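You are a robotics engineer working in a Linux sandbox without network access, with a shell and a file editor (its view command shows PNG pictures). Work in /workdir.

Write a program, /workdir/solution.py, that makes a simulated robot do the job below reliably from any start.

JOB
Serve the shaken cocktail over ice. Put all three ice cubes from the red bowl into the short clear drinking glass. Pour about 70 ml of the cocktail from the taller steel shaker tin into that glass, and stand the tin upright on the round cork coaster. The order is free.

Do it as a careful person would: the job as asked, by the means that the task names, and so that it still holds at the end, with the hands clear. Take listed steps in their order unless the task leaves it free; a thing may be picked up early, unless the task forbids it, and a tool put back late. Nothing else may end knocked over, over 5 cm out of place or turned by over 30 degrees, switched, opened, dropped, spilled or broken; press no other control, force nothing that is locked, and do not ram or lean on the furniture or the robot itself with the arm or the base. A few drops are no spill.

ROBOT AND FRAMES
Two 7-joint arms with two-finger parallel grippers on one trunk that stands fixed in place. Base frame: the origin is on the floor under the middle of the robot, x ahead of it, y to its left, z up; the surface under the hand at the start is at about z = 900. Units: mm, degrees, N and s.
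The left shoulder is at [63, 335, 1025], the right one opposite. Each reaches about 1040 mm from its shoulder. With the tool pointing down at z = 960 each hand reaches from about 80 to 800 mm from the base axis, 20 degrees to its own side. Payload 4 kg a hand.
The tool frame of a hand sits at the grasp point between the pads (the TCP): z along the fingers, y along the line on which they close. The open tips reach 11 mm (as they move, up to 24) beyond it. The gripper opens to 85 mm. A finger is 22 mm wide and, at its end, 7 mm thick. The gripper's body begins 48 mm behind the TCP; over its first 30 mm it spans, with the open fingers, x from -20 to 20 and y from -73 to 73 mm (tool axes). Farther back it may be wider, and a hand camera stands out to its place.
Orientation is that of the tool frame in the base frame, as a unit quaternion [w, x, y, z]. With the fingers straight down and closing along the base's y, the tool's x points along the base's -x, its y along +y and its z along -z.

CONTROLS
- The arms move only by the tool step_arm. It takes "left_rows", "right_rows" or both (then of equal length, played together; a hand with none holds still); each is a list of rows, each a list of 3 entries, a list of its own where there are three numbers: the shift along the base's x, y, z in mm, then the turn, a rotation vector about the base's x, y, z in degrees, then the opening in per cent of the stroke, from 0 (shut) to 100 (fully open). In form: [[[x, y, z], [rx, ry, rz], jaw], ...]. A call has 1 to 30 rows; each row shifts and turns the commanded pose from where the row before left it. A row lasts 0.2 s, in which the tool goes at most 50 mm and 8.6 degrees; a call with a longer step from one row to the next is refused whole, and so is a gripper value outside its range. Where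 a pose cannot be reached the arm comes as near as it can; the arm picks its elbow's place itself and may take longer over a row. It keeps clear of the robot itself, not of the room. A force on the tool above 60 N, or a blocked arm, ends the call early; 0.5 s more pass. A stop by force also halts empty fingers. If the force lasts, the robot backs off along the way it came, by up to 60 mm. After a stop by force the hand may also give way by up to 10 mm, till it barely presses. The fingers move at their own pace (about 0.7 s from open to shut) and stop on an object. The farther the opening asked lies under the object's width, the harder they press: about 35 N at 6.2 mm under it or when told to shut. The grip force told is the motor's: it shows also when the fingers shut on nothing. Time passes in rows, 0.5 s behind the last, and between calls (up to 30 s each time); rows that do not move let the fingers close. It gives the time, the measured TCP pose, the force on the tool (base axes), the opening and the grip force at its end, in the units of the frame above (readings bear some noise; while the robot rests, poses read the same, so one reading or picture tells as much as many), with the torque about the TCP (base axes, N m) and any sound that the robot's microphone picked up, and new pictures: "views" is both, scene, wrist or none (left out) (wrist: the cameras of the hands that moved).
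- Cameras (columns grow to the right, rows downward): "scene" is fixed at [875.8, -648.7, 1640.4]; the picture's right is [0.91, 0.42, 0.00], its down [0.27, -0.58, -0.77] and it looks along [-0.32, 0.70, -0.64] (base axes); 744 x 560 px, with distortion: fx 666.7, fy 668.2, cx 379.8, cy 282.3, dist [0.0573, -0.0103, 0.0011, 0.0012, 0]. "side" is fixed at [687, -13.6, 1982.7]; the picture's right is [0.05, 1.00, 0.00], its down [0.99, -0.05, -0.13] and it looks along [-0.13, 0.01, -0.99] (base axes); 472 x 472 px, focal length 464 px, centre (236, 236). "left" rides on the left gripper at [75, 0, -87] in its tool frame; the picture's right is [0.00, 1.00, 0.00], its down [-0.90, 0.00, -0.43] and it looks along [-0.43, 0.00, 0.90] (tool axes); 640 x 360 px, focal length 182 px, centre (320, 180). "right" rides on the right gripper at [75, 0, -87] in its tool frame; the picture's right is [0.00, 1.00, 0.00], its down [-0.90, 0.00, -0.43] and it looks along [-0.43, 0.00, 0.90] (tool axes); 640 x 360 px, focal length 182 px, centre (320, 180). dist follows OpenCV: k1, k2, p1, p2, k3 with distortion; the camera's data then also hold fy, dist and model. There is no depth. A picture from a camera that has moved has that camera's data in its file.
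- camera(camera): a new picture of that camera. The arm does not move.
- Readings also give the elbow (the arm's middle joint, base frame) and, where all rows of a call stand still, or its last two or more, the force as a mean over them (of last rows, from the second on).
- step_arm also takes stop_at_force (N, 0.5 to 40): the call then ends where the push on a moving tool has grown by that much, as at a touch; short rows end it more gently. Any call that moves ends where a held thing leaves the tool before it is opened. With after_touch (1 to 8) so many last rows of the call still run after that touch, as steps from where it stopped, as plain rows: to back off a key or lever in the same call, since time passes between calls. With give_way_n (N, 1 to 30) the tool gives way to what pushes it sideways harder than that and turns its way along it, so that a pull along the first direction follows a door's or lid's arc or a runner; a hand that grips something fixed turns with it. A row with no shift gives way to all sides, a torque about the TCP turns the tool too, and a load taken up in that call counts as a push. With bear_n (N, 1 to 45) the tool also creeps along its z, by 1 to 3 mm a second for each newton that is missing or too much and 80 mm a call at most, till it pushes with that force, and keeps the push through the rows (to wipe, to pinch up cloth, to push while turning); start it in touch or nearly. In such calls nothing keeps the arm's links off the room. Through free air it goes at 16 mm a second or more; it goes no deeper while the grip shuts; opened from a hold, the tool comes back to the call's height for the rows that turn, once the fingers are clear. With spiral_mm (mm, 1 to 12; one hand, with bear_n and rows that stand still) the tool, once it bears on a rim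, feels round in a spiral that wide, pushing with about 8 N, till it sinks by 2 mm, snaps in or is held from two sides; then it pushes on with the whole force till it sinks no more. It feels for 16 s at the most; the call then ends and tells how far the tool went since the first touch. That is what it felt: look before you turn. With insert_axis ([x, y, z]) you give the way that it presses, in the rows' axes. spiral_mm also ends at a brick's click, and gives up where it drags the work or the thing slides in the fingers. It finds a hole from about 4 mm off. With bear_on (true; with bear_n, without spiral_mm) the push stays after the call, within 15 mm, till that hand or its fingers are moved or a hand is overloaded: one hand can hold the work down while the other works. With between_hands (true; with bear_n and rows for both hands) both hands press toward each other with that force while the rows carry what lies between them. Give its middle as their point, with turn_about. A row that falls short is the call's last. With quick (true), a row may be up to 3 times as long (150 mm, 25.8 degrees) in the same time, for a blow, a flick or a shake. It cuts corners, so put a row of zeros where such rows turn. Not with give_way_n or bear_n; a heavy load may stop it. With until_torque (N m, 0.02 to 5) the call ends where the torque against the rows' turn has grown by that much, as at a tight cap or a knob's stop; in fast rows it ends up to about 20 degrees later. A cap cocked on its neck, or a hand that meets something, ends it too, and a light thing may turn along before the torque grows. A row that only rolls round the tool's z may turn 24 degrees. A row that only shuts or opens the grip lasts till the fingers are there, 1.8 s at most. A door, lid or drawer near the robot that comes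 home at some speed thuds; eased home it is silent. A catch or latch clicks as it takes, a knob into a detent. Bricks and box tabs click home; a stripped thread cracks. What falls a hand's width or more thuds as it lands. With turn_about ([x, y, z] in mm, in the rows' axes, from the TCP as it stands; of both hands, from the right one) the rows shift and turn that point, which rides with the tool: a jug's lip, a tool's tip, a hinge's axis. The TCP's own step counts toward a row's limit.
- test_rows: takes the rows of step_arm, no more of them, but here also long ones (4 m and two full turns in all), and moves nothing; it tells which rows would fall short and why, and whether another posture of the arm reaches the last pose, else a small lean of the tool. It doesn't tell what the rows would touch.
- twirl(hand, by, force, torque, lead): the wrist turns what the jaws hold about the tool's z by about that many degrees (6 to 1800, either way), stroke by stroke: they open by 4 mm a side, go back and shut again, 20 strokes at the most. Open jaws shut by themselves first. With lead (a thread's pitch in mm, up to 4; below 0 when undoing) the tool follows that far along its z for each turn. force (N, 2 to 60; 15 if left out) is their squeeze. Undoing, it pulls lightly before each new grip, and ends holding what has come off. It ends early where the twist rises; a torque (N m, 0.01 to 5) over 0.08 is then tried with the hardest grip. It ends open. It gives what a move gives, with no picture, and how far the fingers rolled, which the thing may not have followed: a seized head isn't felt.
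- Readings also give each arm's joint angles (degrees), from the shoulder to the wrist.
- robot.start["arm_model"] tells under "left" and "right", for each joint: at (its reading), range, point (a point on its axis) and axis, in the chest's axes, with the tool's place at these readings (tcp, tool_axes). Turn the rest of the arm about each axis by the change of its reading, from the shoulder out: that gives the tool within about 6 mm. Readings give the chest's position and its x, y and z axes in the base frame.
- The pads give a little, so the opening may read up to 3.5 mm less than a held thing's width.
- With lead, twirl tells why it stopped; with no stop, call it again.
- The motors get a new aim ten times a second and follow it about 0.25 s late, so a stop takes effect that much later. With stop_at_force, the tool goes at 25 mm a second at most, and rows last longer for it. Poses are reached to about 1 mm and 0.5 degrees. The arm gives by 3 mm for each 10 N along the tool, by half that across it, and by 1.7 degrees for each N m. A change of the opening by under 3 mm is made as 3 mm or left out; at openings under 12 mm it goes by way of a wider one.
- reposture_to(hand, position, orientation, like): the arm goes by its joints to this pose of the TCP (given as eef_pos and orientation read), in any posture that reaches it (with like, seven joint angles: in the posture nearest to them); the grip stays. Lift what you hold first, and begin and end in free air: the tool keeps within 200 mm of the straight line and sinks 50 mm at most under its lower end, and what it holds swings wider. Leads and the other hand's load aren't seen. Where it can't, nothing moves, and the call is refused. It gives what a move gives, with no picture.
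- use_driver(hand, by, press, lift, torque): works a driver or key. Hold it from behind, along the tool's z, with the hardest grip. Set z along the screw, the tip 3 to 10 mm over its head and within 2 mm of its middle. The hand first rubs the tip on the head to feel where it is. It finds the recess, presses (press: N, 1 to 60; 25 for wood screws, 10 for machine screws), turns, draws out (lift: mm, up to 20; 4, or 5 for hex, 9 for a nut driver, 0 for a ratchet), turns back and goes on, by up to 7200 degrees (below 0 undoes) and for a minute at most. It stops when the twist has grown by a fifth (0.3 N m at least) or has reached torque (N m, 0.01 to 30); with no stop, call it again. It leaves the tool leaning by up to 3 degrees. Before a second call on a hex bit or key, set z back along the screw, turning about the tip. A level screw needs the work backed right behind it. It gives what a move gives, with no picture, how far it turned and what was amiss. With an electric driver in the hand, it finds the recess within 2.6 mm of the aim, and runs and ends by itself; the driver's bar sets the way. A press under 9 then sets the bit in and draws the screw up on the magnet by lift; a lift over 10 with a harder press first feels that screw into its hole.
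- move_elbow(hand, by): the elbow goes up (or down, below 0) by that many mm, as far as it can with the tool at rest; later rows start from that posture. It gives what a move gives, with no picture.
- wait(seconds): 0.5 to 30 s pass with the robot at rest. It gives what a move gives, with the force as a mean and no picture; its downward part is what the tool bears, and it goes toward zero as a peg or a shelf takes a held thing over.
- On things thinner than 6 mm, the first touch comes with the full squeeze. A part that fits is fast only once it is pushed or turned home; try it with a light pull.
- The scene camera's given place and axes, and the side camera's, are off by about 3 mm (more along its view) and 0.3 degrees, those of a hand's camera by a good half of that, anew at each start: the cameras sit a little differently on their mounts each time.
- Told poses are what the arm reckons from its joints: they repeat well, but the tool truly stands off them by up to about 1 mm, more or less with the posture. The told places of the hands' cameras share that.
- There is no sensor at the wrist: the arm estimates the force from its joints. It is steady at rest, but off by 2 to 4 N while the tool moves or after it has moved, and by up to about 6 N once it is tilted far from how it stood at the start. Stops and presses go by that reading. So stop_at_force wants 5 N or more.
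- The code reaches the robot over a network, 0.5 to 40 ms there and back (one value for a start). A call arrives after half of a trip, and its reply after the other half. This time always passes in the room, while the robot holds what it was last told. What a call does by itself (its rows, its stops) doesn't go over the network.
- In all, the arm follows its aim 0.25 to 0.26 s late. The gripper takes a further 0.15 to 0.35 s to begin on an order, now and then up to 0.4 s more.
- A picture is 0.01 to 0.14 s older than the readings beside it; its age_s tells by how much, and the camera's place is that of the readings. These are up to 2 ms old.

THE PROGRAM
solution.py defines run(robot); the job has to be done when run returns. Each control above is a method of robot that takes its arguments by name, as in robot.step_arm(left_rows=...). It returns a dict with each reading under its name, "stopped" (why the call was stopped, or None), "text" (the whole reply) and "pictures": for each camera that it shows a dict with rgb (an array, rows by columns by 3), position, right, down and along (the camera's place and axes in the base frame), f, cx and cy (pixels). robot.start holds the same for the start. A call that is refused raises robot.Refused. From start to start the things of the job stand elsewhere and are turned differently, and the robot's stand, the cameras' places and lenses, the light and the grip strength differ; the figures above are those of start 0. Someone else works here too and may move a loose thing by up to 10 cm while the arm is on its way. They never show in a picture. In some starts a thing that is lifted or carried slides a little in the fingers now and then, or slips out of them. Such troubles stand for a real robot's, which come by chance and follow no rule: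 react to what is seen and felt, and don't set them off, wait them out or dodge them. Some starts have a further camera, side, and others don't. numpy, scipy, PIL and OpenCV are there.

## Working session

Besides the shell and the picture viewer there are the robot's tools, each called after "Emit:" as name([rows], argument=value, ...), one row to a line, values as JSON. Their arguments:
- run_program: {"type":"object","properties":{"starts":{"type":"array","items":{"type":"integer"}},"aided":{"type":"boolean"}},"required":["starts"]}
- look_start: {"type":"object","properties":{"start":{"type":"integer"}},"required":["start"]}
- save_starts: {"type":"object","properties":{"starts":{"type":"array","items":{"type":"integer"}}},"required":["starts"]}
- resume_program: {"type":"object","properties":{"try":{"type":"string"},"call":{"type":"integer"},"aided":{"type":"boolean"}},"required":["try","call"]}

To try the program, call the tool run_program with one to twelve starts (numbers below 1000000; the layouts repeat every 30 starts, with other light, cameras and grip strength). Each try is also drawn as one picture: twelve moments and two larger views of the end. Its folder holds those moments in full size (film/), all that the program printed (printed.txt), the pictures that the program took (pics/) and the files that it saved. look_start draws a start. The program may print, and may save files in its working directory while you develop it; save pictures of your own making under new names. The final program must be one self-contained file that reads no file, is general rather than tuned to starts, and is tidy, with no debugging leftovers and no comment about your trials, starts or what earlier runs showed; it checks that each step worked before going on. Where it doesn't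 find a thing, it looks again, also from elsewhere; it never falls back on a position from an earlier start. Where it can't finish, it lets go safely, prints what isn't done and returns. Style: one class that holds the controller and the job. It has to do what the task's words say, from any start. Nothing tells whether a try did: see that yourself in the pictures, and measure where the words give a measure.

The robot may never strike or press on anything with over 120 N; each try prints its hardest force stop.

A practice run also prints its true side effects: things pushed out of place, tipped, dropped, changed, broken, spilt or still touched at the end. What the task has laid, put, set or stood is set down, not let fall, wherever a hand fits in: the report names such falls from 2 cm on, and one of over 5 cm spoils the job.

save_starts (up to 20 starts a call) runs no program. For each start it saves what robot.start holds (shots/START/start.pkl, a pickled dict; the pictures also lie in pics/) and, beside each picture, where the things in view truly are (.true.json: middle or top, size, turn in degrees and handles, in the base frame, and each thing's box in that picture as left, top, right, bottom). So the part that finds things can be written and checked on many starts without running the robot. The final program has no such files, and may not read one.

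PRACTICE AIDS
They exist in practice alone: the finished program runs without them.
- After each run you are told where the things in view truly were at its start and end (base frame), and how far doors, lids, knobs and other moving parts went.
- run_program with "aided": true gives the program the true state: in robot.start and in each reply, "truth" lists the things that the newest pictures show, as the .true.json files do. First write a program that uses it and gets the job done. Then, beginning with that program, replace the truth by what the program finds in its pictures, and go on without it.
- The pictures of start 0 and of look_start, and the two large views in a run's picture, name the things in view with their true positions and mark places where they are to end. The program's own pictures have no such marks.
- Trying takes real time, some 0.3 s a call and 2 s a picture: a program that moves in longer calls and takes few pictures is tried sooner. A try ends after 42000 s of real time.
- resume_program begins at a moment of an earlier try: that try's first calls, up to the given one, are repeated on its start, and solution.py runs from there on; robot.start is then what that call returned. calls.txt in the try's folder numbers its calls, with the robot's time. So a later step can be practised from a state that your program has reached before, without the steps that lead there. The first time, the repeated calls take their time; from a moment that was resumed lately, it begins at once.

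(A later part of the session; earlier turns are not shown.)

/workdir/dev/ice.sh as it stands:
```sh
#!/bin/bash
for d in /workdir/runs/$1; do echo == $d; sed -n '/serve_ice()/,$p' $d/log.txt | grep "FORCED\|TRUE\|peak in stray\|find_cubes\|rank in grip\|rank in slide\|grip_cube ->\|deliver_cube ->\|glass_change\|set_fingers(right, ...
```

```bash
cd /workdir; dev/ice.sh '028_start16' 70; dev/ice.sh '028_start3' 70
```

```text
== /workdir/runs/028_start16
 127.8   TRUE {(629,-250,916): (90,0),(658,-247,916): (90,0),(598,-250,917): (90,0)}
 136.8   cubes [[597,-250,90,0.26],[626,-250,0,0.25],[654,-247,0,0.17]]
 136.8   grip_cube Choice(1.7,room 53,[[654,-247,0,0.17],0.00,90,44])
 147.1   set_fingers(right,18) -> 32.00 F[0.1,-0.8,7.4] w32.0 
 147.1  grip_cube -> True
 150.8   FORCED DROP at <584,-58,1065.2 h20 p72.6 r3.3>
 152.5   set_fingers(right,18) -> 18.00 F[-0.1,2.4,0.7] w18.0 
 152.5  deliver_cube -> False
 158.7   TRUE {(630,-237,916): (86,0),(620,-273,916): (177,0),(601,-234,917): (84,0)}
 158.7  change 0.61
 167.7   cubes [[599,-235,90,0.23],[627,-239,90,0.19],[619,-273,90,0.14]]
 167.7   grip_cube Choice(-0.4,room 84,[[619,-273,90,0.14],90.00,90,56])
 179.2   set_fingers(right,18) -> 32.00 F[-0.7,-0.5,5.2] w32.0 
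 179.2  grip_cube -> True
 191.5  deliver_cube -> True
 198.4   TRUE {(642,-237,916): (86,0),(668,200,935): (96,180),(613,-239,917): (85,0)}
 198.4  change 2.73
 207.4   cubes [[611,-239,82.5,0.23],[638,-238,0,0.17]]
 207.4   grip_cube Choice(-0.8,room 69,[[638,-238,0,0.17],0.00,90,44])
 217.1   set_fingers(right,18) -> 31.60 F[0.2,-0.1,5.3] w31.6 
 217.1  grip_cube -> True
 221.7   FORCED DROP at <581,-21,1069.1 h23 p69.5 r2.9>
 224.2   set_fingers(right,18) -> 18.40 F[0,0.1,1.7] w18.4 
 224.2  deliver_cube -> False
 230.0   TRUE {(602,-43,912): (-175,0),(668,200,935): (96,180),(612,-239,917): (85,0)}
 230.0  change 0.53
 239.0   cubes [[610,-239,82.5,0.23],[636,-254,157.5,0.05]]
 239.0     peak in stray_cube [6.97,[604,-45]]
 248.9   cubes [[600,-44,7.5,0.09]]
 248.9   grip_cube Choice(-1.5,room 17,[[600,-44,7.5,0.09],7.50,90,62])
 258.1   set_fingers(right,18) -> 28.40 F[-0.2,-0.9,7.2] w28.4 
 258.1  grip_cube -> True
 269.4  deliver_cube -> True
 276.2   TRUE {(667,180,945): (-120,31),(612,-239,917): (85,0)}
 276.2  change 2.15
 285.2   cubes [[611,-239,90,0.23]]
 285.2   grip_cube Choice(9.4,room 92,[[611,-239,90,0.23],0.00,90,44])
 295.6   set_fingers(right,18) -> 31.60 F[-0.4,1.1,7.3] w31.6 
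 295.6  grip_cube -> True
 300.4   FORCED DROP at <609,111,1081.5 h37 p57.8 r0.9>
 301.9   set_fingers(right,18) -> 18.40 F[0.3,1.2,3.3] w18.4 
 301.9  deliver_cube -> False
 308.9   TRUE {}
 308.9  change 0.62
 317.9   cubes [[638,-260,37.5,0.03]]
 317.9     peak in stray_cube [5.91,[604,198]]
 322.1   move(right,<468,198,1012.6 h-0 p70.0 r0.0>) -> it fell short F[1.1,-1.2,1.4] w85.2 
 326.7   cubes [[601,192,7.5,0.15]]
 326.7   grip_cube Choice(-111,room -5,[[601,192,7.5,0.15],7.50,56,62])
 328.9   move(right,<569,188,1050.0 h7 p41.0 r0.0>) -> it fell short F[0.6,0.2,4] w62.1 
 328.9  grip_cube -> False
 351.5   cubes [[638,-260,37.5,0.03]]
 351.5     peak in stray_cube [4.80,[604,198]]
 356.0   move(right,<468,198,1012.6 h-0 p70.0 r0.0>) -> it fell short F[0.6,-0.3,2.3] w85.2 
 360.7   cubes [[601,192,0,0.15]]
 360.7   grip_cube Choice(-125.5,room -1,[[601,192,0,0.15],0.00,56,62])
 362.1   move(right,<569,192,1050.0 h-0 p41.0 r0.0>) -> it fell short F[-0.9,-1,1.7] w62.1 
 362.1  grip_cube -> False
 386.1   cubes [[637,-259,37.5,0.03]]
 386.1     peak in stray_cube [4.09,[604,198]]
 390.4   move(right,<468,198,1012.6 h-0 p70.0 r0.0>) -> it fell short F[1.6,0.4,2.7] w85.2 
 394.1   cubes [[600,192,7.5,0.12]]
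 394.1   grip_cube Choice(-165.5,room -6,[[600,192,7.5,0.12],7.50,56,62])
 395.6   move(right,<568,188,1050.0 h7 p41.0 r0.0>) -> it fell short F[1.7,0.2,2.4] w62.1 
 395.6  grip_cube -> False
 417.4   cubes [[637,-258,37.5,0.03]]
 417.4     peak in stray_cube [3.99,[625,201]]
 421.6   move(right,<489,201,1012.6 h-0 p70.0 r0.0>) -> it fell short F[-1,1.1,1.1] w85.2 
 422.8   cubes [[625,208,67.5,-0.01]]
 422.8   grip_cube Choice(-196.4,room -14,[[625,208,67.5,-0.01],-22.50,44,62])
== /workdir/runs/028_start3
 130.8   TRUE {(579,-300,916): (90,0),(608,-297,916): (90,0),(548,-300,917): (90,0)}
 139.9   cubes [[546,-302,90,0.32],[576,-302,0,0.3],[606,-299,90,0.3]]
 139.9   grip_cube Choice(4,room 99,[[606,-299,90,0.3],0.00,90,44])
 149.9   set_fingers(right,18) -> 31.90 F[-0.8,0,11.3] w31.9 
 149.9  grip_cube -> True
 152.9   FORCED DROP at <560,-210,1055.3 h9 p85.4 r0.9>
 154.7   set_fingers(right,18) -> 17.60 F[-1.1,-0.6,1.3] w17.6 
 154.7  deliver_cube -> False
 160.7   TRUE {(593,-311,916): (99,0),(556,-282,916): (173,0),(555,-318,917): (120,0)}
 160.7  change 0.61
 169.5   cubes [[592,-312,7.5,0.3],[554,-319,120,0.23],[554,-283,172.5,0.22]]
 169.5   grip_cube Choice(0.4,room 112,[[592,-312,7.5,0.3],7.50,90,56])
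 181.3   set_fingers(right,18) -> 31.60 F[-0.8,-0.3,7.9] w31.6 
 181.3  grip_cube -> True
 193.2  deliver_cube -> True
 199.0   TRUE {(610,62,935): (-166,0),(556,-282,916): (173,0),(555,-318,917): (120,0)}
 199.0  change 2.00
 207.8   cubes [[554,-283,172.5,0.22],[553,-319,120,0.21]]
 207.8   grip_cube Choice(-46.2,room 136,[[554,-283,172.5,0.22],82.50,90,68])
 219.0   set_fingers(right,18) -> 31.90 F[-1.5,1,7.4] w31.9 
 219.0  grip_cube -> True
 223.0   FORCED DROP at <549,-41,1075.3 h40 p78.3 r-1.5>
 224.5   set_fingers(right,18) -> 17.60 F[-0.8,-0.5,0.4] w17.6 
 224.5  deliver_cube -> False
 230.2   TRUE {(610,62,935): (-166,0),(440,12,912): (36,0),(551,-316,917): (119,0)}
 230.2  change 0.55
 239.0   cubes [[549,-316,120,0.22],[572,-298,142.5,0.04]]
 239.0     peak in stray_cube [4.45,[442,12]]
 243.7   move(right,<367,107,1033.0 h-0 p90.0 r0.0>) -> it fell short F[-2.1,-1,0.5] w85.1 
 249.5   cubes [[438,11,37.5,0.14]]
 249.5   grip_cube Choice(-12.5,room 3,[[438,11,37.5,0.14],37.50,90,62])
 260.1   set_fingers(right,18) -> 29.10 F[-0.2,-1.8,6.4] w29.1 
 260.1  grip_cube -> True
 271.4  deliver_cube -> True
 277.2   TRUE {(596,49,944): (40,33),(551,-316,917): (119,0)}
 277.2  change 1.78
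 286.1   cubes [[549,-318,30,0.21]]
 286.1   grip_cube Choice(6.7,room 148,[[549,-318,30,0.21],30.00,90,44])
 295.9   set_fingers(right,18) -> 31.60 F[-0.3,1.4,10.8] w31.6 
 295.9  grip_cube -> True
 301.0   FORCED DROP at <543,18,1081.5 h30 p74.9 r-0.1>
 303.5   set_fingers(right,18) -> 18.50 F[0.9,0.3,0.4] w18.5 
 303.5  deliver_cube -> False
 309.4   TRUE {}
 309.4  change 0.99
 318.2   cubes [[577,-306,45,0.04]]
 318.2     peak in stray_cube [5.78,[544,66]]
 324.0   move(right,<408,66,1012.6 h-0 p70.0 r0.0>) -> it fell short F[0.2,-0.5,0.6] w85.1 
 326.0   cubes [[539,60,150,0.18]]
 326.0   grip_cube Choice(-88.4,room 7,[[539,60,150,0.18],-30.00,56,62])
 327.7   move(right,<511,76,1050.0 h-30 p41.0 r0.0>) -> it fell short F[-1.4,-1.6,2] w62.4 
 327.7  grip_cube -> False
 344.0   cubes [[582,-312,37.5,0.04]]
 344.0     peak in stray_cube [5.01,[544,63]]
 349.9   move(right,<408,63,1012.6 h-0 p70.0 r0.0>) -> it fell short F[-0.1,0.3,1.4] w85.1 
 353.4   cubes [[539,60,150,0.2]]
 353.4   grip_cube Choice(-114,room 7,[[539,60,150,0.2],-30.00,56,62])
 355.1   move(right,<511,76,1050.0 h-30 p41.0 r0.0>) -> it fell short F[-1.6,-1.4,0.1] w62.4 
 355.1  grip_cube -> False
 371.1   cubes [[578,-307,45,0.03]]
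 371.1     peak in stray_cube [4.36,[544,63]]
 378.4   move(right,<408,63,1012.6 h-0 p70.0 r0.0>) -> it fell short F[0.1,0.6,1.1] w85.1 
 382.0   cubes [[539,59,150,0.17]]
 382.0   grip_cube Choice(-140.6,room 6,[[539,59,150,0.17],-30.00,56,62])
 383.7   move(right,<511,75,1050.0 h-30 p41.0 r0.0>) -> it fell short F[-0.9,-0.4,2] w62.4 
 383.7  grip_cube -> False
 400.3   cubes [[582,-312,37.5,0.03]]
 400.3     peak in stray_cube [3.84,[565,66]]
 405.6   move(right,<524,161,1012.6 h-0 p70.0 r0.0>) -> it fell short F[-0.2,-0.4,2.4] w85.1 
 406.4   move(right,<429,66,1012.6 h-0 p70.0 r0.0>) -> it fell short F[0.2,-0.8,1.2] w85.1 
```

```bash
cd /workdir; ls; ls dev; wc -l dev/main.py; cat dev/ed.py; cat dev/build.sh; cat dev/tail.py; cat dev/drops.py
```

```text
dev
pics
runs
shots
solution.py
start0
view
__pycache__
aided1.py
aided2.py
aided3.py
base.py
brief.py
build.sh
calib.py
calib2.py
camutil.py
close0.py
cube0.py
cube1.py
cube2.py
data.py
diff0.py
drops.py
dump.py
e1.py
e2.py
e3.py
e4.py
ed.py
ends.py
find0.py
hand0.py
hull0.py
ice.sh
job1.py
job2.py
kin.py
layouts.py
level1.py
main.py
maps0.py
mont.py
pick0.py
plan0.py
ring0.py
ring1.py
see1.py
show.sh
summ.py
t3.py
t4.py
t5.py
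t6.py
t7.py
tail.py
test1.py
test2.py
v1.py
1079 dev/main.py
P='/workdir/dev/main.py'
def sub(*pairs):
    s=open(P).read()
    for a,b in zip(pairs[::2],pairs[1::2]):
        assert s.count(a)==1,(s.count(a),a)
        s=s.replace(a,b)
    open(P,'w').write(s)
def method(name,text):
    """replace a whole def (function or method) by text"""
    import re
    s=open(P).read()
    m=re.search(r'^( *)def '+name+r'\(.*?(?=^\1(?:def |@|# |class )|^def |^class |\Z)',s,re.S|re.M); assert m,name
    tail='\n\n' if m.group(1) else '\n\n\n'
    if m.group(1) and s[m.end():].startswith('def '): tail='\n\n\n'
    s=s[:m.start()]+(text.strip('\n')+tail if text.strip() else '')+s[m.end():]
    open(P,'w').write(s)
#!/bin/bash
cd /workdir; cat dev/main.py dev/tail.py $@ > solution.py; python -c "import ast;ast.parse(open('solution.py').read())"


# ---- development logging ----
import functools, pickle, time as _time, traceback
_LOG = open("log.txt", "w")
_STATE = {"depth": 0, "bot": None, "n": 0}
def _short(x):
    if isinstance(x, Choice): return f"Choice({x.score:.1f},room {x.room:.0f},{_short(x.label)})"
    if isinstance(x, np.ndarray):
        if x.shape == (4, 4):
            h, r, p = Rotation.from_matrix(x[:3, :3]).as_euler("ZXY", degrees=True)
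            return f"<{x[0,3]:.0f},{x[1,3]:.0f},{x[2,3]:.1f} h{h:.0f} p{p:.1f} r{r:.1f}>"
        return str(np.round(x, 2).tolist()) if x.size < 9 else f"arr{x.shape}"
    if isinstance(x, dict): return "view" if "rgb" in x else str({k: _short(v) for k, v in x.items()})
    if isinstance(x, (list, tuple)): return "[" + ",".join(_short(v) for v in x[:6]) + "]"
    if isinstance(x, (float, np.floating)): return f"{x:.2f}"
    return str(x)[:150]
def _say(text):
    bot = _STATE["bot"]
    _LOG.write(f"{bot.readings.get('time', 0):6.1f} " + " " * _STATE["depth"] + text + "\n"); _LOG.flush()
def _wrap(function, name, enter=False, method=True):
    @functools.wraps(function)
    def wrapped(*args, **options):
        shown = ",".join(_short(a) for a in args[method:]) + "".join(f",{k}={v}" for k, v in options.items())
        if enter: _say(f"{name}({shown[:120]})")
        _STATE["depth"] += 1; began = _time.process_time()
        try: result = function(*args, **options)
        finally: _STATE["depth"] -= 1
        bot, extra = _STATE["bot"], ""
        if name in ("move", "set_fingers"):
            h = args[1]; r = bot.readings
            extra = f" at {_short(bot.pose(h))} F{r[h+'_ft_force']} w{r[h+'_grip_width']} " + " ".join(str(v) for k, v in r.items() if "sound" in k and v)
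            for k in [k for k in r if "sound" in k]: del r[k]
        if name in ("confirm", "has_left", "survey", "search"): extra = " " + _short(bot.places)
        spent = _time.process_time() - began
        _say((f"{name} " if enter else f"{name}({shown[:200]}) ") + f"-> {_short(result)}{extra}" + (f" cpu {spent:.1f}" if spent > 1.5 and not enter else ""))
        return result
    return wrapped
for _n in "survey search take_tin pour fill park_tin touch_down leave_tin put_on_coaster serve_ice cubes_in_bowl stray_cube grip_cube slide_cube deliver_cube let_go start_over overview return_cube".split():
    if hasattr(Bartender, _n): setattr(Bartender, _n, _wrap(getattr(Bartender, _n), _n, True))
for _n in "move set_fingers reposture confirm has_left plan_pour plan_stand plan_drop coaster_is_in_the_way".split():
    if hasattr(Bartender, _n): setattr(Bartender, _n, _wrap(getattr(Bartender, _n), _n))
for _n in "find tin_slip glass_rim drink_level find_cubes glass_change same_cork".split():
    globals()[_n] = _wrap(globals()[_n], _n, method=False)
_corr = np.corrcoef
def _telling_corr(x):
    r = _corr(x); _say(f"  cork {r[0,1]:.2f} n {len(x[0])}"); return r
np.corrcoef = _telling_corr
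_peak = peak
def peak(scores, plane):
    result = _peak(scores, plane)
    caller = traceback.extract_stack(limit=2)[0].name
    if caller in ("sight", "stray_cube"): _say(f"  peak in {caller} {_short(result)}")
    return result
_look = Bartender.look
def _saving_look(self, *cameras):
    views = _look(self, *cameras); _STATE["n"] += 1
    tag = [f.name for f in traceback.extract_stack() if f.name not in ("wrapped", "_saving_look", "<listcomp>", "<genexpr>")][-1]
    keep = [{k: v for k, v in view.items() if k not in ("tones", "edges", "clear")} for view in views]
    names = [c for c in cameras if c in self.robot.start["pictures"]]
    pickle.dump({"pictures": dict(zip(names, keep)), "places": dict(self.places), "grip": self.grip, "poured": self.poured,
                 "readings": {k: v for k, v in self.readings.items() if k not in ("pictures", "text", "arm_model")}}, open(f"{_STATE['n']:03d}_{tag}.pkl", "wb"))
    _say(f"look #{_STATE['n']} {cameras}")
    return views
Bartender.look = _saving_look
_rank = Bartender.rank
def _telling_rank(self, *args, **options):
    ranked = _rank(self, *args, **options)
    caller = traceback.extract_stack(limit=2)[0].name
    if ranked and caller in ("take_tin", "put_on_coaster", "peek", "grip_cube", "slide_cube", "deliver_cube"): _say(f"rank in {caller} {_short(ranked[0])}")
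    return ranked
Bartender.rank = _telling_rank
def run(robot):
    bot = _STATE["bot"] = Bartender(robot)
    try:
        bot.work()
    finally:
        print(f"t={bot.readings['time']} poured {bot.poured:.1f} served {bot.served} coaster {bot.on_coaster} side {'side' in robot.start['pictures']}")


_carry = Bartender.carry
_DROPPED = set()
def _dropping_carry(self, *route, speed=180):
    if len(route) == 2 and apart(self.pose("right")[:, 3], self.places["glass"]) > 200 and self.served not in _DROPPED:
        _DROPPED.add(self.served)
        rng = np.random.default_rng(int(self.places["glass"][0]) + self.served)
        poses = between([self.pose("right"), *route], 36, 8)
        k = int(len(poses) * ((0.05, 0.35, 0.6)[self.served] + 0.3 * rng.random()))
        rows = self.rows("right", poses[:k + 3])
        for row in rows[k:]: row[2] = 55
        self.note(self.robot.step_arm(right_rows=rows))
        _say(f"FORCED DROP at {_short(self.pose('right'))}")
        self.set_fingers("right", 18)
        return False
    return _carry(self, *route, speed=speed)
Bartender.carry = _dropping_carry
_look2 = Bartender.look
def _truth_look(self, *cameras):
    views = _look2(self, *cameras)
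    if "scene" in cameras:
        found = {}
        for c in cameras:
            if c in self.robot.start["pictures"] and c in ("scene", "right"):
                T = self.robot.camera(camera=c).get("truth") or []
                for t in (T.get("things", T) if isinstance(T, dict) else T):
                    if t["name"] == "ice cube": found[tuple(t["centre"])] = (t["yaw"], t.get("tilt"))
        _say(f"TRUE {found}")
    return views
Bartender.look = _truth_look
```

```bash
cd /workdir; sed -n 1,520p dev/main.py
```

```text
"""Serves the shaken cocktail over ice.

The left hand handles the tin. The right hand watches the pour with its camera and carries the ice.
Lengths are in mm and angles in degrees. A hand's pose is a 4 x 4 matrix whose x runs along the
fingers, y along their closing line and z toward the hand's camera.
"""
import itertools
from collections import namedtuple

import cv2
import numpy as np
from scipy.spatial.distance import cdist
from scipy.spatial.transform import Rotation

TABLE = 900.0
UP = np.array([0.0, 0.0, 1.0])
COUNTER = ((640, 0), (420, 640))  # middle and reach of the part that is searched

# The things of the job
PORTION, CUBES = 70.0, 3
TIN_HEIGHT, TIN_RADIUS, GRIP_HEIGHT, GRIP_PITCH = 178.0, 47.0, 100.0, 20.0
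GLASS_RIM, BOWL_RIM, BOWL_FLOOR, COASTER_TOP = TABLE + 115, TABLE + 97, TABLE + 4, TABLE + 6
CUBE_WIDTH, CUBE_HEIGHT = 31.0, 24.0
CARRY = GLASS_RIM + 35
PASSAGES = {  # how far back and up the open hand is on its way to the tin; low down, the tin leaves the fingers more play
    "low": ((55, 130), (55, 60), (50, -22), (14, -22), (0, 0)),
    "level": ((55, 130), (45, 55), (25, 8), (12, 2), (0, 0)),
}
SHAPES = {"tin": (30, 47, 184), "glass": (29, 38, 115), "bowl": (55, 93, 97)}  # foot radius, top radius, height
RINGS = {  # round edges: radius, height, weight
    "tin": ((46.7, 178, 1.0),),
    "glass": ((33.7, 114.5, 0.5), (38.6, 114.5, 0.5), (27.5, 5, 0.4)),
    "bowl": ((83.5, 96.5, 0.8), (92.5, 96.5, 0.8)),
    "coaster": ((50, 5, 1.0),),
}

# The robot; balls are x, y, z and radius
TOOL_AXES = np.array([[0, 0, 1], [0, -1, 0], [1, 0, 0]], float)
UPPER_ARM, FOREARM, HAND_LENGTH = 420.0, 313.0, 310.0
DOWNWARD_REACH = 650.0
CAMERA = np.array([-87.0, 0.0, 75.0])
MAST = (-48, 0, 30, 2500)
OPEN_FINGER = np.array([(-3, 42, 0, 14), (-42, 60, 0, 15), (-63, 59, 0, 15), (-84, 57, 0, 15)], float)
SHUT_FINGER = np.array([(11, 0, 0, 13), (-27, 19, 0, 15), (-48, 33, 0, 15), (-68, 46, 0, 15)], float)
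HAND_BALLS = np.array([(-85, 0, 0, 38), (-100, 0, -35, 24), (-95, 0, 72, 26), (-148, 0, 45, 32), (-120, 0, 0, 39), (-155, 0, 0, 42),
                       (-190, 0, 0, 44), (-230, 0, 0, 44), (-270, 0, 0, 44), (-310, 0, 0, 50)], float)
TIN_BALLS = np.array([(0, 0, 20, 36), (0, 0, 65, 40), (0, 0, 110, 45), (0, 0, 155, 52)], float)
POSTURES = {"left": [60, 0, -10, 106, -110, -87, 70], "right": [15, -15, 0, 105, -10, 50, 15]}
LOOKOUTS = {  # place, heading, pitch; the first is where the hand rests
    "left": (((400, 200, 1260), 10, 40), ((430, 120, 1230), 25, 20), ((540, 170, 1300), -10, 35), ((500, 230, 1350), -25, 40)),
    "right": (((450, -200, 1220), 25, 45), ((450, -200, 1220), 25, 45), ((640, -230, 1230), 50, 45), ((540, -330, 1260), 25, 55)),
}

Choice = namedtuple("Choice", "score room route label")


# Geometry

def frame(at, heading=0.0, pitch=0.0, roll=0.0, point=(0, 0, 0)):
    """The pose that puts its own `point` on `at`; x runs along the heading, pitched down, rolled about the heading."""
    pose = np.eye(4)
    pose[:3, :3] = Rotation.from_euler("ZXY", [heading, roll, pitch], degrees=True).as_matrix()
    pose[:3, 3] = np.asarray(at, float) - pose[:3, :3] @ point
    return pose


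TIN_GRIP = frame((-7, 0, GRIP_HEIGHT), pitch=GRIP_PITCH)  # the left hand's pose in the tin's frame


def carried(pose, points):
    return np.asarray(points) @ pose[:3, :3].T + pose[:3, 3]


def moved(pose, shift):
    pose = pose.copy()
    pose[:3, 3] += shift
    return pose


def raised(pose, height):
    return moved(pose, max(height - pose[2, 3], 0) * UP)


def ahead(heading):
    return np.array([np.cos(np.radians(heading)), np.sin(np.radians(heading)), 0.0])


def unit(vectors):
    return vectors / np.linalg.norm(vectors, axis=-1, keepdims=True)


def apart(points, place):
    """Distance on the counter's plane."""
    return np.linalg.norm(np.asarray(points)[..., :2] - place[:2], axis=-1)


def gap(start, end):
    """Shift and rotation vector from one pose to another."""
    return end[:3, 3] - start[:3, 3], Rotation.from_matrix(end[:3, :3] @ start[:3, :3].T).as_rotvec(degrees=True)


def between(route, stride=40.0, turn=12.0):
    """Evenly spaced poses along a route of poses, without the first."""
    poses = []
    for start, end in zip(route, route[1:]):
        shift, twist = gap(start, end)
        count = int(np.ceil(max(np.linalg.norm(shift) / stride, np.linalg.norm(twist) / turn, 1e-3)))
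        part = np.arange(1, count + 1)[:, None] / count
        leg = np.tile(np.eye(4), (count, 1, 1))
        leg[:, :3, :3] = Rotation.from_rotvec(part * twist, degrees=True).as_matrix() @ start[:3, :3]
        leg[:, :3, 3] = start[:3, 3] + part * shift
        poses.append(leg)
    return np.concatenate(poses)


def grid(middle, reach, step, z=TABLE):
    xs, ys = (m + step * np.arange(-int(r / step), int(r / step) + 1) for m, r in zip(middle, np.broadcast_to(reach, 2)))
    return np.stack(np.broadcast_arrays(xs[:, None], ys[None], float(z)), -1)


def passage(grasp, heading, way):
    return [moved(grasp, up * UP - back * ahead(heading)) for back, up in PASSAGES[way]]


def outline(name):
    """Points round the foot and the top of a thing, in its own frame."""
    foot, top, height = SHAPES[name]
    return np.array([radius * ahead(angle) + z * UP for radius, z in ((foot, 0), (top, height)) for angle in range(0, 360, 15)])


def claw(opening):
    """Points in the hand's frame: where the finger ends sweep as they shut, and the outside of links and camera."""
    reach, side = np.interp(opening, [32, 46, 66, 85], [12.3, 10.8, 6.8, 0]), opening / 2
    ends = list(itertools.product((23, 11), np.linspace(CUBE_WIDTH / 2, side + 7, 4), (-11, 0, 11)))
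    corners = np.array([(reach + 6, side + 7, 11), (reach - 26, side + 12, 11), (reach - 40, side + 32, 14), (1.15 * reach - 87, 68, 14), (-100, 60, 20)])
    links = [(x, y, way * z) for x, y, z in np.linspace(corners[:-1], corners[1:], 5).reshape(-1, 3) for way in (1, -1)]
    camera = [(x, y, z) for x, z in ((-74, 88), (-84, 58), (-100, 98)) for y in (0, 22)]
    return [np.vstack([points, np.multiply(points, (1, -1, 1))]) for points in (ends, links + camera)]


def crowding(rooms):
    """The cost of having only so many mm of room."""
    return 30 * np.exp(-np.maximum(rooms, -200) / 15).sum()


def bowl_radius(z):
    """The bowl's inner radius at a height."""
    return 46 + 38 * np.sqrt(1 - np.clip((BOWL_RIM - z) / (BOWL_RIM - BOWL_FLOOR), 0, 1) ** 2)


def glass_radius(depth):
    """The glass's inner radius at a depth under its rim."""
    return 28 + 0.068 * (106 - depth)


def glass_volume(depth):
    """Millilitres in the glass when the drink stands this far under the rim."""
    return np.interp(depth, (50, 80, 106), (160, 56.5, 0))


# Pictures

def prepare(picture):
    """A view: the picture with its tones, its edges and a mask of what is not hidden.

    An edge is a complex number, its strength from 0 to 1 and twice the angle of its normal.
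    """
    view = dict(picture)
    light = cv2.GaussianBlur(np.log(view["rgb"].astype(np.float32) + 12), (0, 0), 0.6)
    red, green, blue = light.transpose(2, 0, 1)
    view["tones"] = tones = np.dstack([light.mean(2), 2 * (red - blue), 3 * green - 1.5 * (red + blue)])
    slope = (cv2.Scharr(tones, cv2.CV_32F, 1, 0) + 1j * cv2.Scharr(tones, cv2.CV_32F, 0, 1)) / 32
    power = (np.abs(slope) ** 2).sum(2)
    edges = (slope ** 2).sum(2) / (power + max(0.02 ** 2, 2.5 ** 2 * np.median(power)))
    view["edges"] = np.dstack([edges.real, edges.imag]).astype(np.float32)
    view["clear"] = np.ones(power.shape, np.float32)
    return view


def project(view, points):
    """Pixel places of points, and whether they lie in the picture."""
    rays = (points - view["position"]) @ np.array([view["right"], view["down"], view["along"]]).T
    depth = np.maximum(rays[..., 2], 1.0)
    x, y = rays[..., 0] / depth, rays[..., 1] / depth
    inside = (rays[..., 2] > 20) & (x * x + y * y < 6)
    if "dist" in view:
        k1, k2, p1, p2, k3 = view["dist"]
        r2 = np.minimum(x * x + y * y, 1.5)
        bulge = 1 + r2 * (k1 + r2 * (k2 + r2 * k3))
        x, y = x * bulge + 2 * p1 * x * y + p2 * (r2 + 2 * x * x), y * bulge + p1 * (r2 + 2 * y * y) + 2 * p2 * x * y
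    u, v = view["f"] * x + view["cx"] - 0.5, view.get("fy", view["f"]) * y + view["cy"] - 0.5
    rows, columns = view["clear"].shape
    return u.astype(np.float32), v.astype(np.float32), inside & (u > 1) & (u < columns - 2) & (v > 1) & (v < rows - 2)


def sample(view, image, points):
    """An image's values at a grid of points, and how clearly the view shows these points."""
    u, v, inside = project(view, points)
    return cv2.remap(image, u, v, cv2.INTER_LINEAR), inside * cv2.remap(view["clear"], u, v, cv2.INTER_LINEAR)


def hide(view, *bodies):
    """The view with the parts that these bodies, each given by points, cover left out of all searches."""
    clear = view["clear"].copy()
    for points in bodies:
        u, v, _ = project(view, points)
        hull = cv2.convexHull(np.clip(np.c_[u, v], -3000, 3000).round().astype(np.int32))
        cv2.fillConvexPoly(clear, hull, 0)
        cv2.polylines(clear, [hull], True, 0, 4)
    return dict(view, clear=clear)


def edges_on(view, plane):
    """The view's edges laid on a level plane, and how clearly it shows the plane."""
    u, v, _ = project(view, plane)
    edges, seen = sample(view, view["edges"], plane)
    edges = edges @ np.array([1, 1j], np.complex64)
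    half = np.sqrt(edges)
    normal = sum(way * (half.real * du + half.imag * dv) for way, du, dv in zip((1, 1j), np.gradient(u), np.gradient(v)))
    return seen * np.abs(edges) * normal ** 2 / (np.abs(normal) ** 2 + 1e-12), seen


def spots(reach, step):
    steps = np.arange(-int(reach / step) - 1, int(reach / step) + 2)
    return step * (steps[:, None] + 1j * steps + 1e-6)


def match(image, kernel):
    parts = (np.real, np.imag) if np.iscomplexobj(kernel) else (np.real,)
    return sum(cv2.filter2D(part(image).astype(np.float32), -1, part(kernel).astype(np.float32), borderType=cv2.BORDER_CONSTANT) for part in parts)


def disc_mean(image, seen, inner, outer, step):
    """The mean of what is seen of an image between two radii round each place."""
    radius = np.abs(spots(outer, step))
    disc = (radius >= inner) & (radius <= outer)
    return match(image * seen, disc) / np.maximum(match(seen, disc), 0.08 * disc.sum())


def ring_score(view, plane, radius, blur):
    step = plane[1, 0, 0] - plane[0, 0, 0]
    around = spots(radius + 2.5 * blur, step)
    band = np.exp(-0.5 * ((np.abs(around) - radius) / blur) ** 2)
    edges, seen = edges_on(view, plane)
    return match(edges, band * unit(around[..., None])[..., 0] ** 2) / np.maximum(match(seen, band), 0.7 * band.sum())


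def wood(view):
    """The pixels that have about the counter's colour, in shade or glare."""
    hsv = cv2.cvtColor(cv2.GaussianBlur(view["rgb"].astype(np.float32) / 255, (0, 0), 1.0), cv2.COLOR_RGB2HSV)
    colours, seen = sample(view, hsv, grid((700, 0), (250, 350), 10))
    colours = colours[(seen > 0) & (colours[..., 1] > 0.2) & (colours[..., 2] > 0.25)]
    if len(colours) < 20:
        return np.zeros_like(view["clear"])
    usual_hue, usual_tint, usual_value = np.median(colours, 0)
    hue, tint, value = hsv.transpose(2, 0, 1)
    glare = np.clip((value - 0.85) / 0.1, 0, 1)
    return ((hue > usual_hue - 10) & (hue < usual_hue + 22 + 12 * glare) & (tint > (0.5 - 0.3 * glare) * usual_tint)
            & (value > 0.3 * usual_value)).astype(np.float32)


def cork_score(view, plane):
    """Cork is speckled evenly, and is no darker than the counter round it."""
    step, edges = plane[1, 0, 0] - plane[0, 0, 0], view["edges"]
    speckle = cv2.GaussianBlur(np.linalg.norm(edges, axis=2), (0, 0), 2) - np.linalg.norm(cv2.GaussianBlur(edges, (0, 0), 2), axis=2)
    speckle, seen = sample(view, np.sqrt(np.maximum(wood(view) * speckle, 0)), plane)
    light = sample(view, view["tones"][..., 0], plane)[0]
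    mean, square, lit = (disc_mean(image, seen, 0, 43, step) for image in (speckle, speckle ** 2, light))
    beside, lit_beside = (disc_mean(image, seen, 58, 72, step) for image in (speckle, light))
    return mean - np.sqrt(np.maximum(square - mean ** 2, 0)) - 0.7 * beside + np.minimum(lit - lit_beside, 0.05)


def evidence(view, name, plane):
    """How much each place of a plane looks like the foot of this thing."""
    blur = 0.8 + 0.5 * (plane[1, 0, 0] - plane[0, 0, 0])
    score = np.maximum(sum(weight * ring_score(view, plane + height * UP, radius, blur) for radius, height, weight in RINGS[name]), 0)
    if name == "coaster":
        return 2 * np.sqrt(score * np.maximum(cork_score(view, plane + 6 * UP), 0))
    return score


def peak(scores, plane):
    return scores.max(), plane[np.unravel_index(scores.argmax(), scores.shape)][:2]


def find(views, name):
    """The place on which views from all round agree, or None where no place stands out."""
    plane, total = grid(*COUNTER, 2.0), 0
    for view in views:
        scores = evidence(view, name, plane)
        slack = 11 if view["f"] > 300 else 5  # the fixed cameras' places are known less well
        total = total + 0.7 * cv2.dilate(scores, cv2.getStructuringElement(cv2.MORPH_ELLIPSE, (slack, slack))) + 0.3 * scores
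    best, place = peak(total, plane)
    return place if best > 1.25 * total[apart(plane, place) > 40].max() else None


def sight(views, name, near, foot=TABLE):
    """Where close views show a thing that was last at `near`, or None."""
    plane = grid(near, 225 if name == "bowl" else 195, 1.0, foot)
    scores = np.mean([evidence(view, name, plane) for view in views], 0)
    distance = apart(plane, near)
    best, place = peak((scores + 0.1 * (distance < 14)) * (distance < 125), plane)
    return place if best > 0.38 else None


def same_cork(before, view, place):
    """Whether what a view shows of the coaster has the speckles of an earlier view from the same spot."""
    plane, grains = grid(place, 46, 1.5, COASTER_TOP), []
    for light in (before["tones"][..., 0], view["tones"][..., 0]):
        grain, seen = sample(view, np.tanh((light - cv2.GaussianBlur(light, (0, 0), 1.5)) / 0.02), plane)
        grains.append(grain[(seen > 0.9) & (apart(plane, place) < 46)])
    return len(grains[0]) < 200 or np.corrcoef(grains)[0, 1] > 0.35


def bareness(view, plane):
    """How much of the air above each place, at a tall bottle's height, lets the counter show through."""
    counter = wood(view)
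    shown, seen = np.array([sample(view, counter, plane + height * UP) for height in range(90, 211, 20)]).transpose(1, 0, 2, 3)
    return np.where(seen.mean(0) > 0.7, (shown * seen).sum(0) / np.maximum(seen.sum(0), 1), np.nan)


def clutter(views, plane):
    """How busy, or unlike the counter, each place looks from nearly all sides that show it."""
    busy = []
    for view in views:
        image = cv2.GaussianBlur(np.maximum(np.linalg.norm(view["edges"], axis=2) ** 2, 1 - wood(view)), (0, 0), 1.5)
        values, seen = sample(view, image, plane + 35 * UP)
        busy.append(np.where(seen > 0, cv2.GaussianBlur(values, (0, 0), 2), np.inf))
    least, second = np.sort(busy, axis=0)[:2]
    return np.nan_to_num((least + second) / 2, posinf=0)


def tin_slip(view, tin):
    """How the held tin's rim differs from where the pose `tin` has it, as a pose in the tin's frame, or None."""
    angles, best = np.linspace(0, 2 * np.pi, 49), np.zeros(4)
    x, y, z = 46.7 * np.cos(angles), 46.7 * np.sin(angles), TIN_HEIGHT - GRIP_HEIGHT
    for blur, spans in ((6, ((12, 2), (2, 2), (20, 1), (14, 2))), (2, ((2, 0.5), (1.5, 0.5), (2, 0.25), (2, 0.5)))):
        tries = best + np.array(list(itertools.product(*(np.arange(-span, span + 1e-6, step) for span, step in spans))))
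        forward, aside, up, pitch = tries.T[..., None]
        cos, sin = np.cos(np.radians(pitch)), np.sin(np.radians(pitch))
        rims = carried(tin, np.stack([forward + x * cos + z * sin, aside + y, GRIP_HEIGHT + up - x * sin + z * cos], -1))
        u, v, inside = project(view, rims)
        edges = cv2.remap(cv2.GaussianBlur(view["edges"], (0, 0), blur), u, v, cv2.INTER_LINEAR) @ np.array([1, 1j])
        along = np.diff(u) + 1j * np.diff(v)
        scores = -(inside[:, 1:] * edges[:, 1:] * np.conj(along / (np.abs(along) + 1e-6)) ** 2).real.mean(1)
        best = tries[scores.argmax()]
    if scores.max() < 0.25:
        return None
    return frame((best[0], 0, GRIP_HEIGHT + best[2]), pitch=best[3], point=(0, 0, GRIP_HEIGHT))


def glass_rim(view, near):
    plane = grid(near, 52, 0.5, GLASS_RIM - 0.5)
    scores = sum(ring_score(view, plane, radius, 1.2) for radius, _, _ in RINGS["glass"][:2])
    return peak(scores * (apart(plane, near) < 9), plane)[1]


def drink_level(view, place, most):
    """Millilitres in the glass, up to `most`, from where its far wall turns yellow; 0 where it doesn't."""
    depths, band = np.arange(50, 110, 0.5), 8
    angles = np.arctan2(*(place - view["position"][:2])[::-1]) + np.radians(np.linspace(-55, 55, 45))
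    radii = glass_radius(depths)[:, None]
    wall = np.stack(np.broadcast_arrays(place[0] + radii * np.cos(angles), place[1] + radii * np.sin(angles), GLASS_RIM - 1.5 - depths[:, None]), -1)
    tones = sample(view, view["tones"], wall)[0]
    yellow = tones[..., 2] / np.maximum(tones[..., 1], 0.5)
    lines = np.arange(band, len(depths) - band + 1)
    steps = np.array([np.median(yellow[line:line + band].mean(0) - yellow[line - band:line].mean(0)) for line in lines])
    volumes = glass_volume(depths[lines] - 0.25)
    steps[volumes > most] = 0
    return volumes[steps.argmax()] if steps.max() > 0.06 else 0.0


def find_cubes(views, middle, reach, count, floor):
    """The likeliest cubes (x, y, yaw, score) round a place; a cube's top is a blank patch with four straight edges."""
    plane = grid(middle, reach + 26, 1.0, floor + 21)
    edges = [edges_on(view, plane)[0] for view in views]
    lines, busy = np.mean(edges, 0), np.mean(np.abs(edges), 0)
    yaws, scores, sizes = np.arange(0, 180, 7.5), [], (13.5, 12.25)
    for yaw in yaws:
        sides = []
        for side in range(4):
            way = np.exp(1j * np.radians(yaw + 90 * side))
            around, out, along = spots(22, 1.0) / way, sizes[side % 2], sizes[1 - side % 2]
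            band = np.exp(-0.5 * (around.real - out) ** 2) * np.clip(along - 1.5 - np.abs(around.imag), 0, 1)
            sides.append(match(lines, band / band.sum() * way ** 2))
        patch = np.maximum(np.abs(around.real), np.abs(around.imag)) < 8
        scores.append(0.75 * np.mean(sides, 0) + 0.25 * np.min(sides, 0) - 0.5 * match(busy, patch / patch.sum()))
    scores, yaws, cubes = np.where(apart(plane, middle) < reach, np.max(scores, 0), -1), yaws[np.argmax(scores, 0)], []
    for _ in range(count):
        score, place = peak(scores, plane)
        cubes.append(np.array([*place, yaws.flat[scores.argmax()], score]))
        scores[apart(plane, place) < 22] = -1
    return cubes


def change(before, view):
    """How much each pixel differs between two views from one place, in units of their grain."""
    difference = np.linalg.norm(cv2.GaussianBlur(view["tones"] - before["tones"], (0, 0), 0.8), axis=2)
    texture = np.linalg.norm(before["tones"] - cv2.GaussianBlur(before["tones"], (0, 0), 2), axis=2)
    return np.minimum(difference / (np.median(difference) + 0.4 * cv2.GaussianBlur(texture, (0, 0), 2)), 8)


def novelty(befores, views, plane, bodies):
    """How strongly several cameras agree that something of a cube's size has come to lie at each place, beside the bodies."""
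    step, changes = plane[1, 0, 0] - plane[0, 0, 0], []
    for before, view in zip(befores, views):
        changed, seen = sample(hide(view, *bodies), change(before, view), plane)
        blob = disc_mean(changed, seen, 0, 16, step) - disc_mean(changed, seen, 34, 50, step)
        changes.append(np.sqrt(np.maximum(blob, 0)))
    return np.sum(changes, 0) - 0.7 * np.max(changes, 0)


def glass_change(befores, views, place):
    """How much the inside of the glass has changed, by the two cameras that show it best."""
    inside = np.concatenate([grid(place, 20, 2.0, TABLE + height) for height in range(30, 80, 10)])
    changes = [np.multiply(*sample(view, change(before, view), inside)).mean() for before, view in zip(befores, views)]
    return np.mean(sorted(changes)[-2:])


class Bartender:
    def __init__(self, robot):
        self.robot = robot
        self.readings = dict(robot.start)
        self.opening = {"left": 85.0, "right": 85.0}
        self.shoulder = {hand: np.add(robot.start["chest position"], robot.start["arm_model"][hand]["point"][1]) for hand in self.opening}
        self.places = {}
        self.unseen = False  # whether the last close look missed its thing
        self.counter = grid(*COUNTER, 5.0)
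        self.bare = np.full(self.counter.shape[:2], np.nan)
        self.tall = np.zeros((0, 2))
        self.low = np.zeros((0, 4))
        self.tin_foot = TABLE
        self.spare_place = None
        self.grip = None  # the left hand's pose in the frame of the tin that it holds
        self.poured, self.served, self.on_coaster = 0.0, 0, False

    # The job

    def work(self):
        try:
            self.survey()
            self.repeat(self.take_tin, "take the tin")
            self.repeat(self.pour, "pour")
            if self.coaster_is_in_the_way():
                self.park_tin()
                self.rest("left")
                self.serve_ice()
                self.repeat(self.put_on_coaster, "stand the tin on the coaster")
            else:
                self.repeat(self.put_on_coaster, "stand the tin on the coaster")
                self.serve_ice()
        except (RuntimeError, self.robot.Refused) as trouble:
            print(f"Stopped: {trouble}")
            self.let_go()
        if abs(self.poured - PORTION) > 10:
            print(f"Not done: the glass holds about {self.poured:.0f} ml instead of {PORTION:.0f}")
        if self.served < CUBES:
            print(f"Not done: only {self.served} of {CUBES} ice cubes were put into the glass")
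        if not self.on_coaster:
            print("Not done: the tin isn't on the coaster")

    @staticmethod
    def repeat(step, purpose):
        if not any(step() for _ in range(7)):
            raise RuntimeError(f"couldn't {purpose}")

    def let_go(self):
        """Stands a held tin back on the counter and takes both hands clear."""
        steps = [lambda: self.rest("right"), lambda: self.rest("left")]
        if self.grip is not None:
            steps.insert(1, self.park_tin)
        if self.holds_cube():
            steps.insert(0, self.return_cube)
        for step in steps:
            try:
                step()
            except (RuntimeError, self.robot.Refused) as trouble:
                print(f"While letting go: {trouble}")

    # Looking

    def look(self, *cameras):
        present = [camera for camera in cameras if camera in self.robot.start["pictures"]]
        return [prepare(self.robot.camera(camera=camera)["pictures"][camera]) for camera in present]

    def survey(self):
        views = [prepare(picture) for picture in self.robot.start["pictures"].values()]
        for hand in ("right", "left"):
            self.reposture(hand, frame(*LOOKOUTS[hand][1]))
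        views += self.look("left", "right")
        for name in RINGS:
            place = find(views, name)
            if place is None:
                self.search(name)
            else:
                self.places[name] = place
        self.map_tall_things(views)

    def search(self, name):
        """Looks for a thing anew, from one lookout after another."""
        views = []
        for hand in ("right", "left"):
            self.rest(hand)
        for turn, lookouts in enumerate(list(zip(LOOKOUTS["left"], LOOKOUTS["right"]))[1:]):
            hands = ("left", "right") if self.grip is None else ("right",)
            for hand in hands:
                self.move(hand, frame(*lookouts[hand == "right"]))
            views += self.look(*hands, *(() if turn else ("scene", "side")))
            place = find(views, name)
            if place is not None:
                self.places[name] = place
                return
        raise RuntimeError(f"the {name} wasn't found")

    def confirm(self, name, views, within=7):
        """Updates a thing's place from close views; tells whether it is still where it was."""
        was = self.places[name]
        place = sight(views, name, was, self.tin_foot if name == "tin" else TABLE)
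        self.unseen = place is None
        if place is not None:
```

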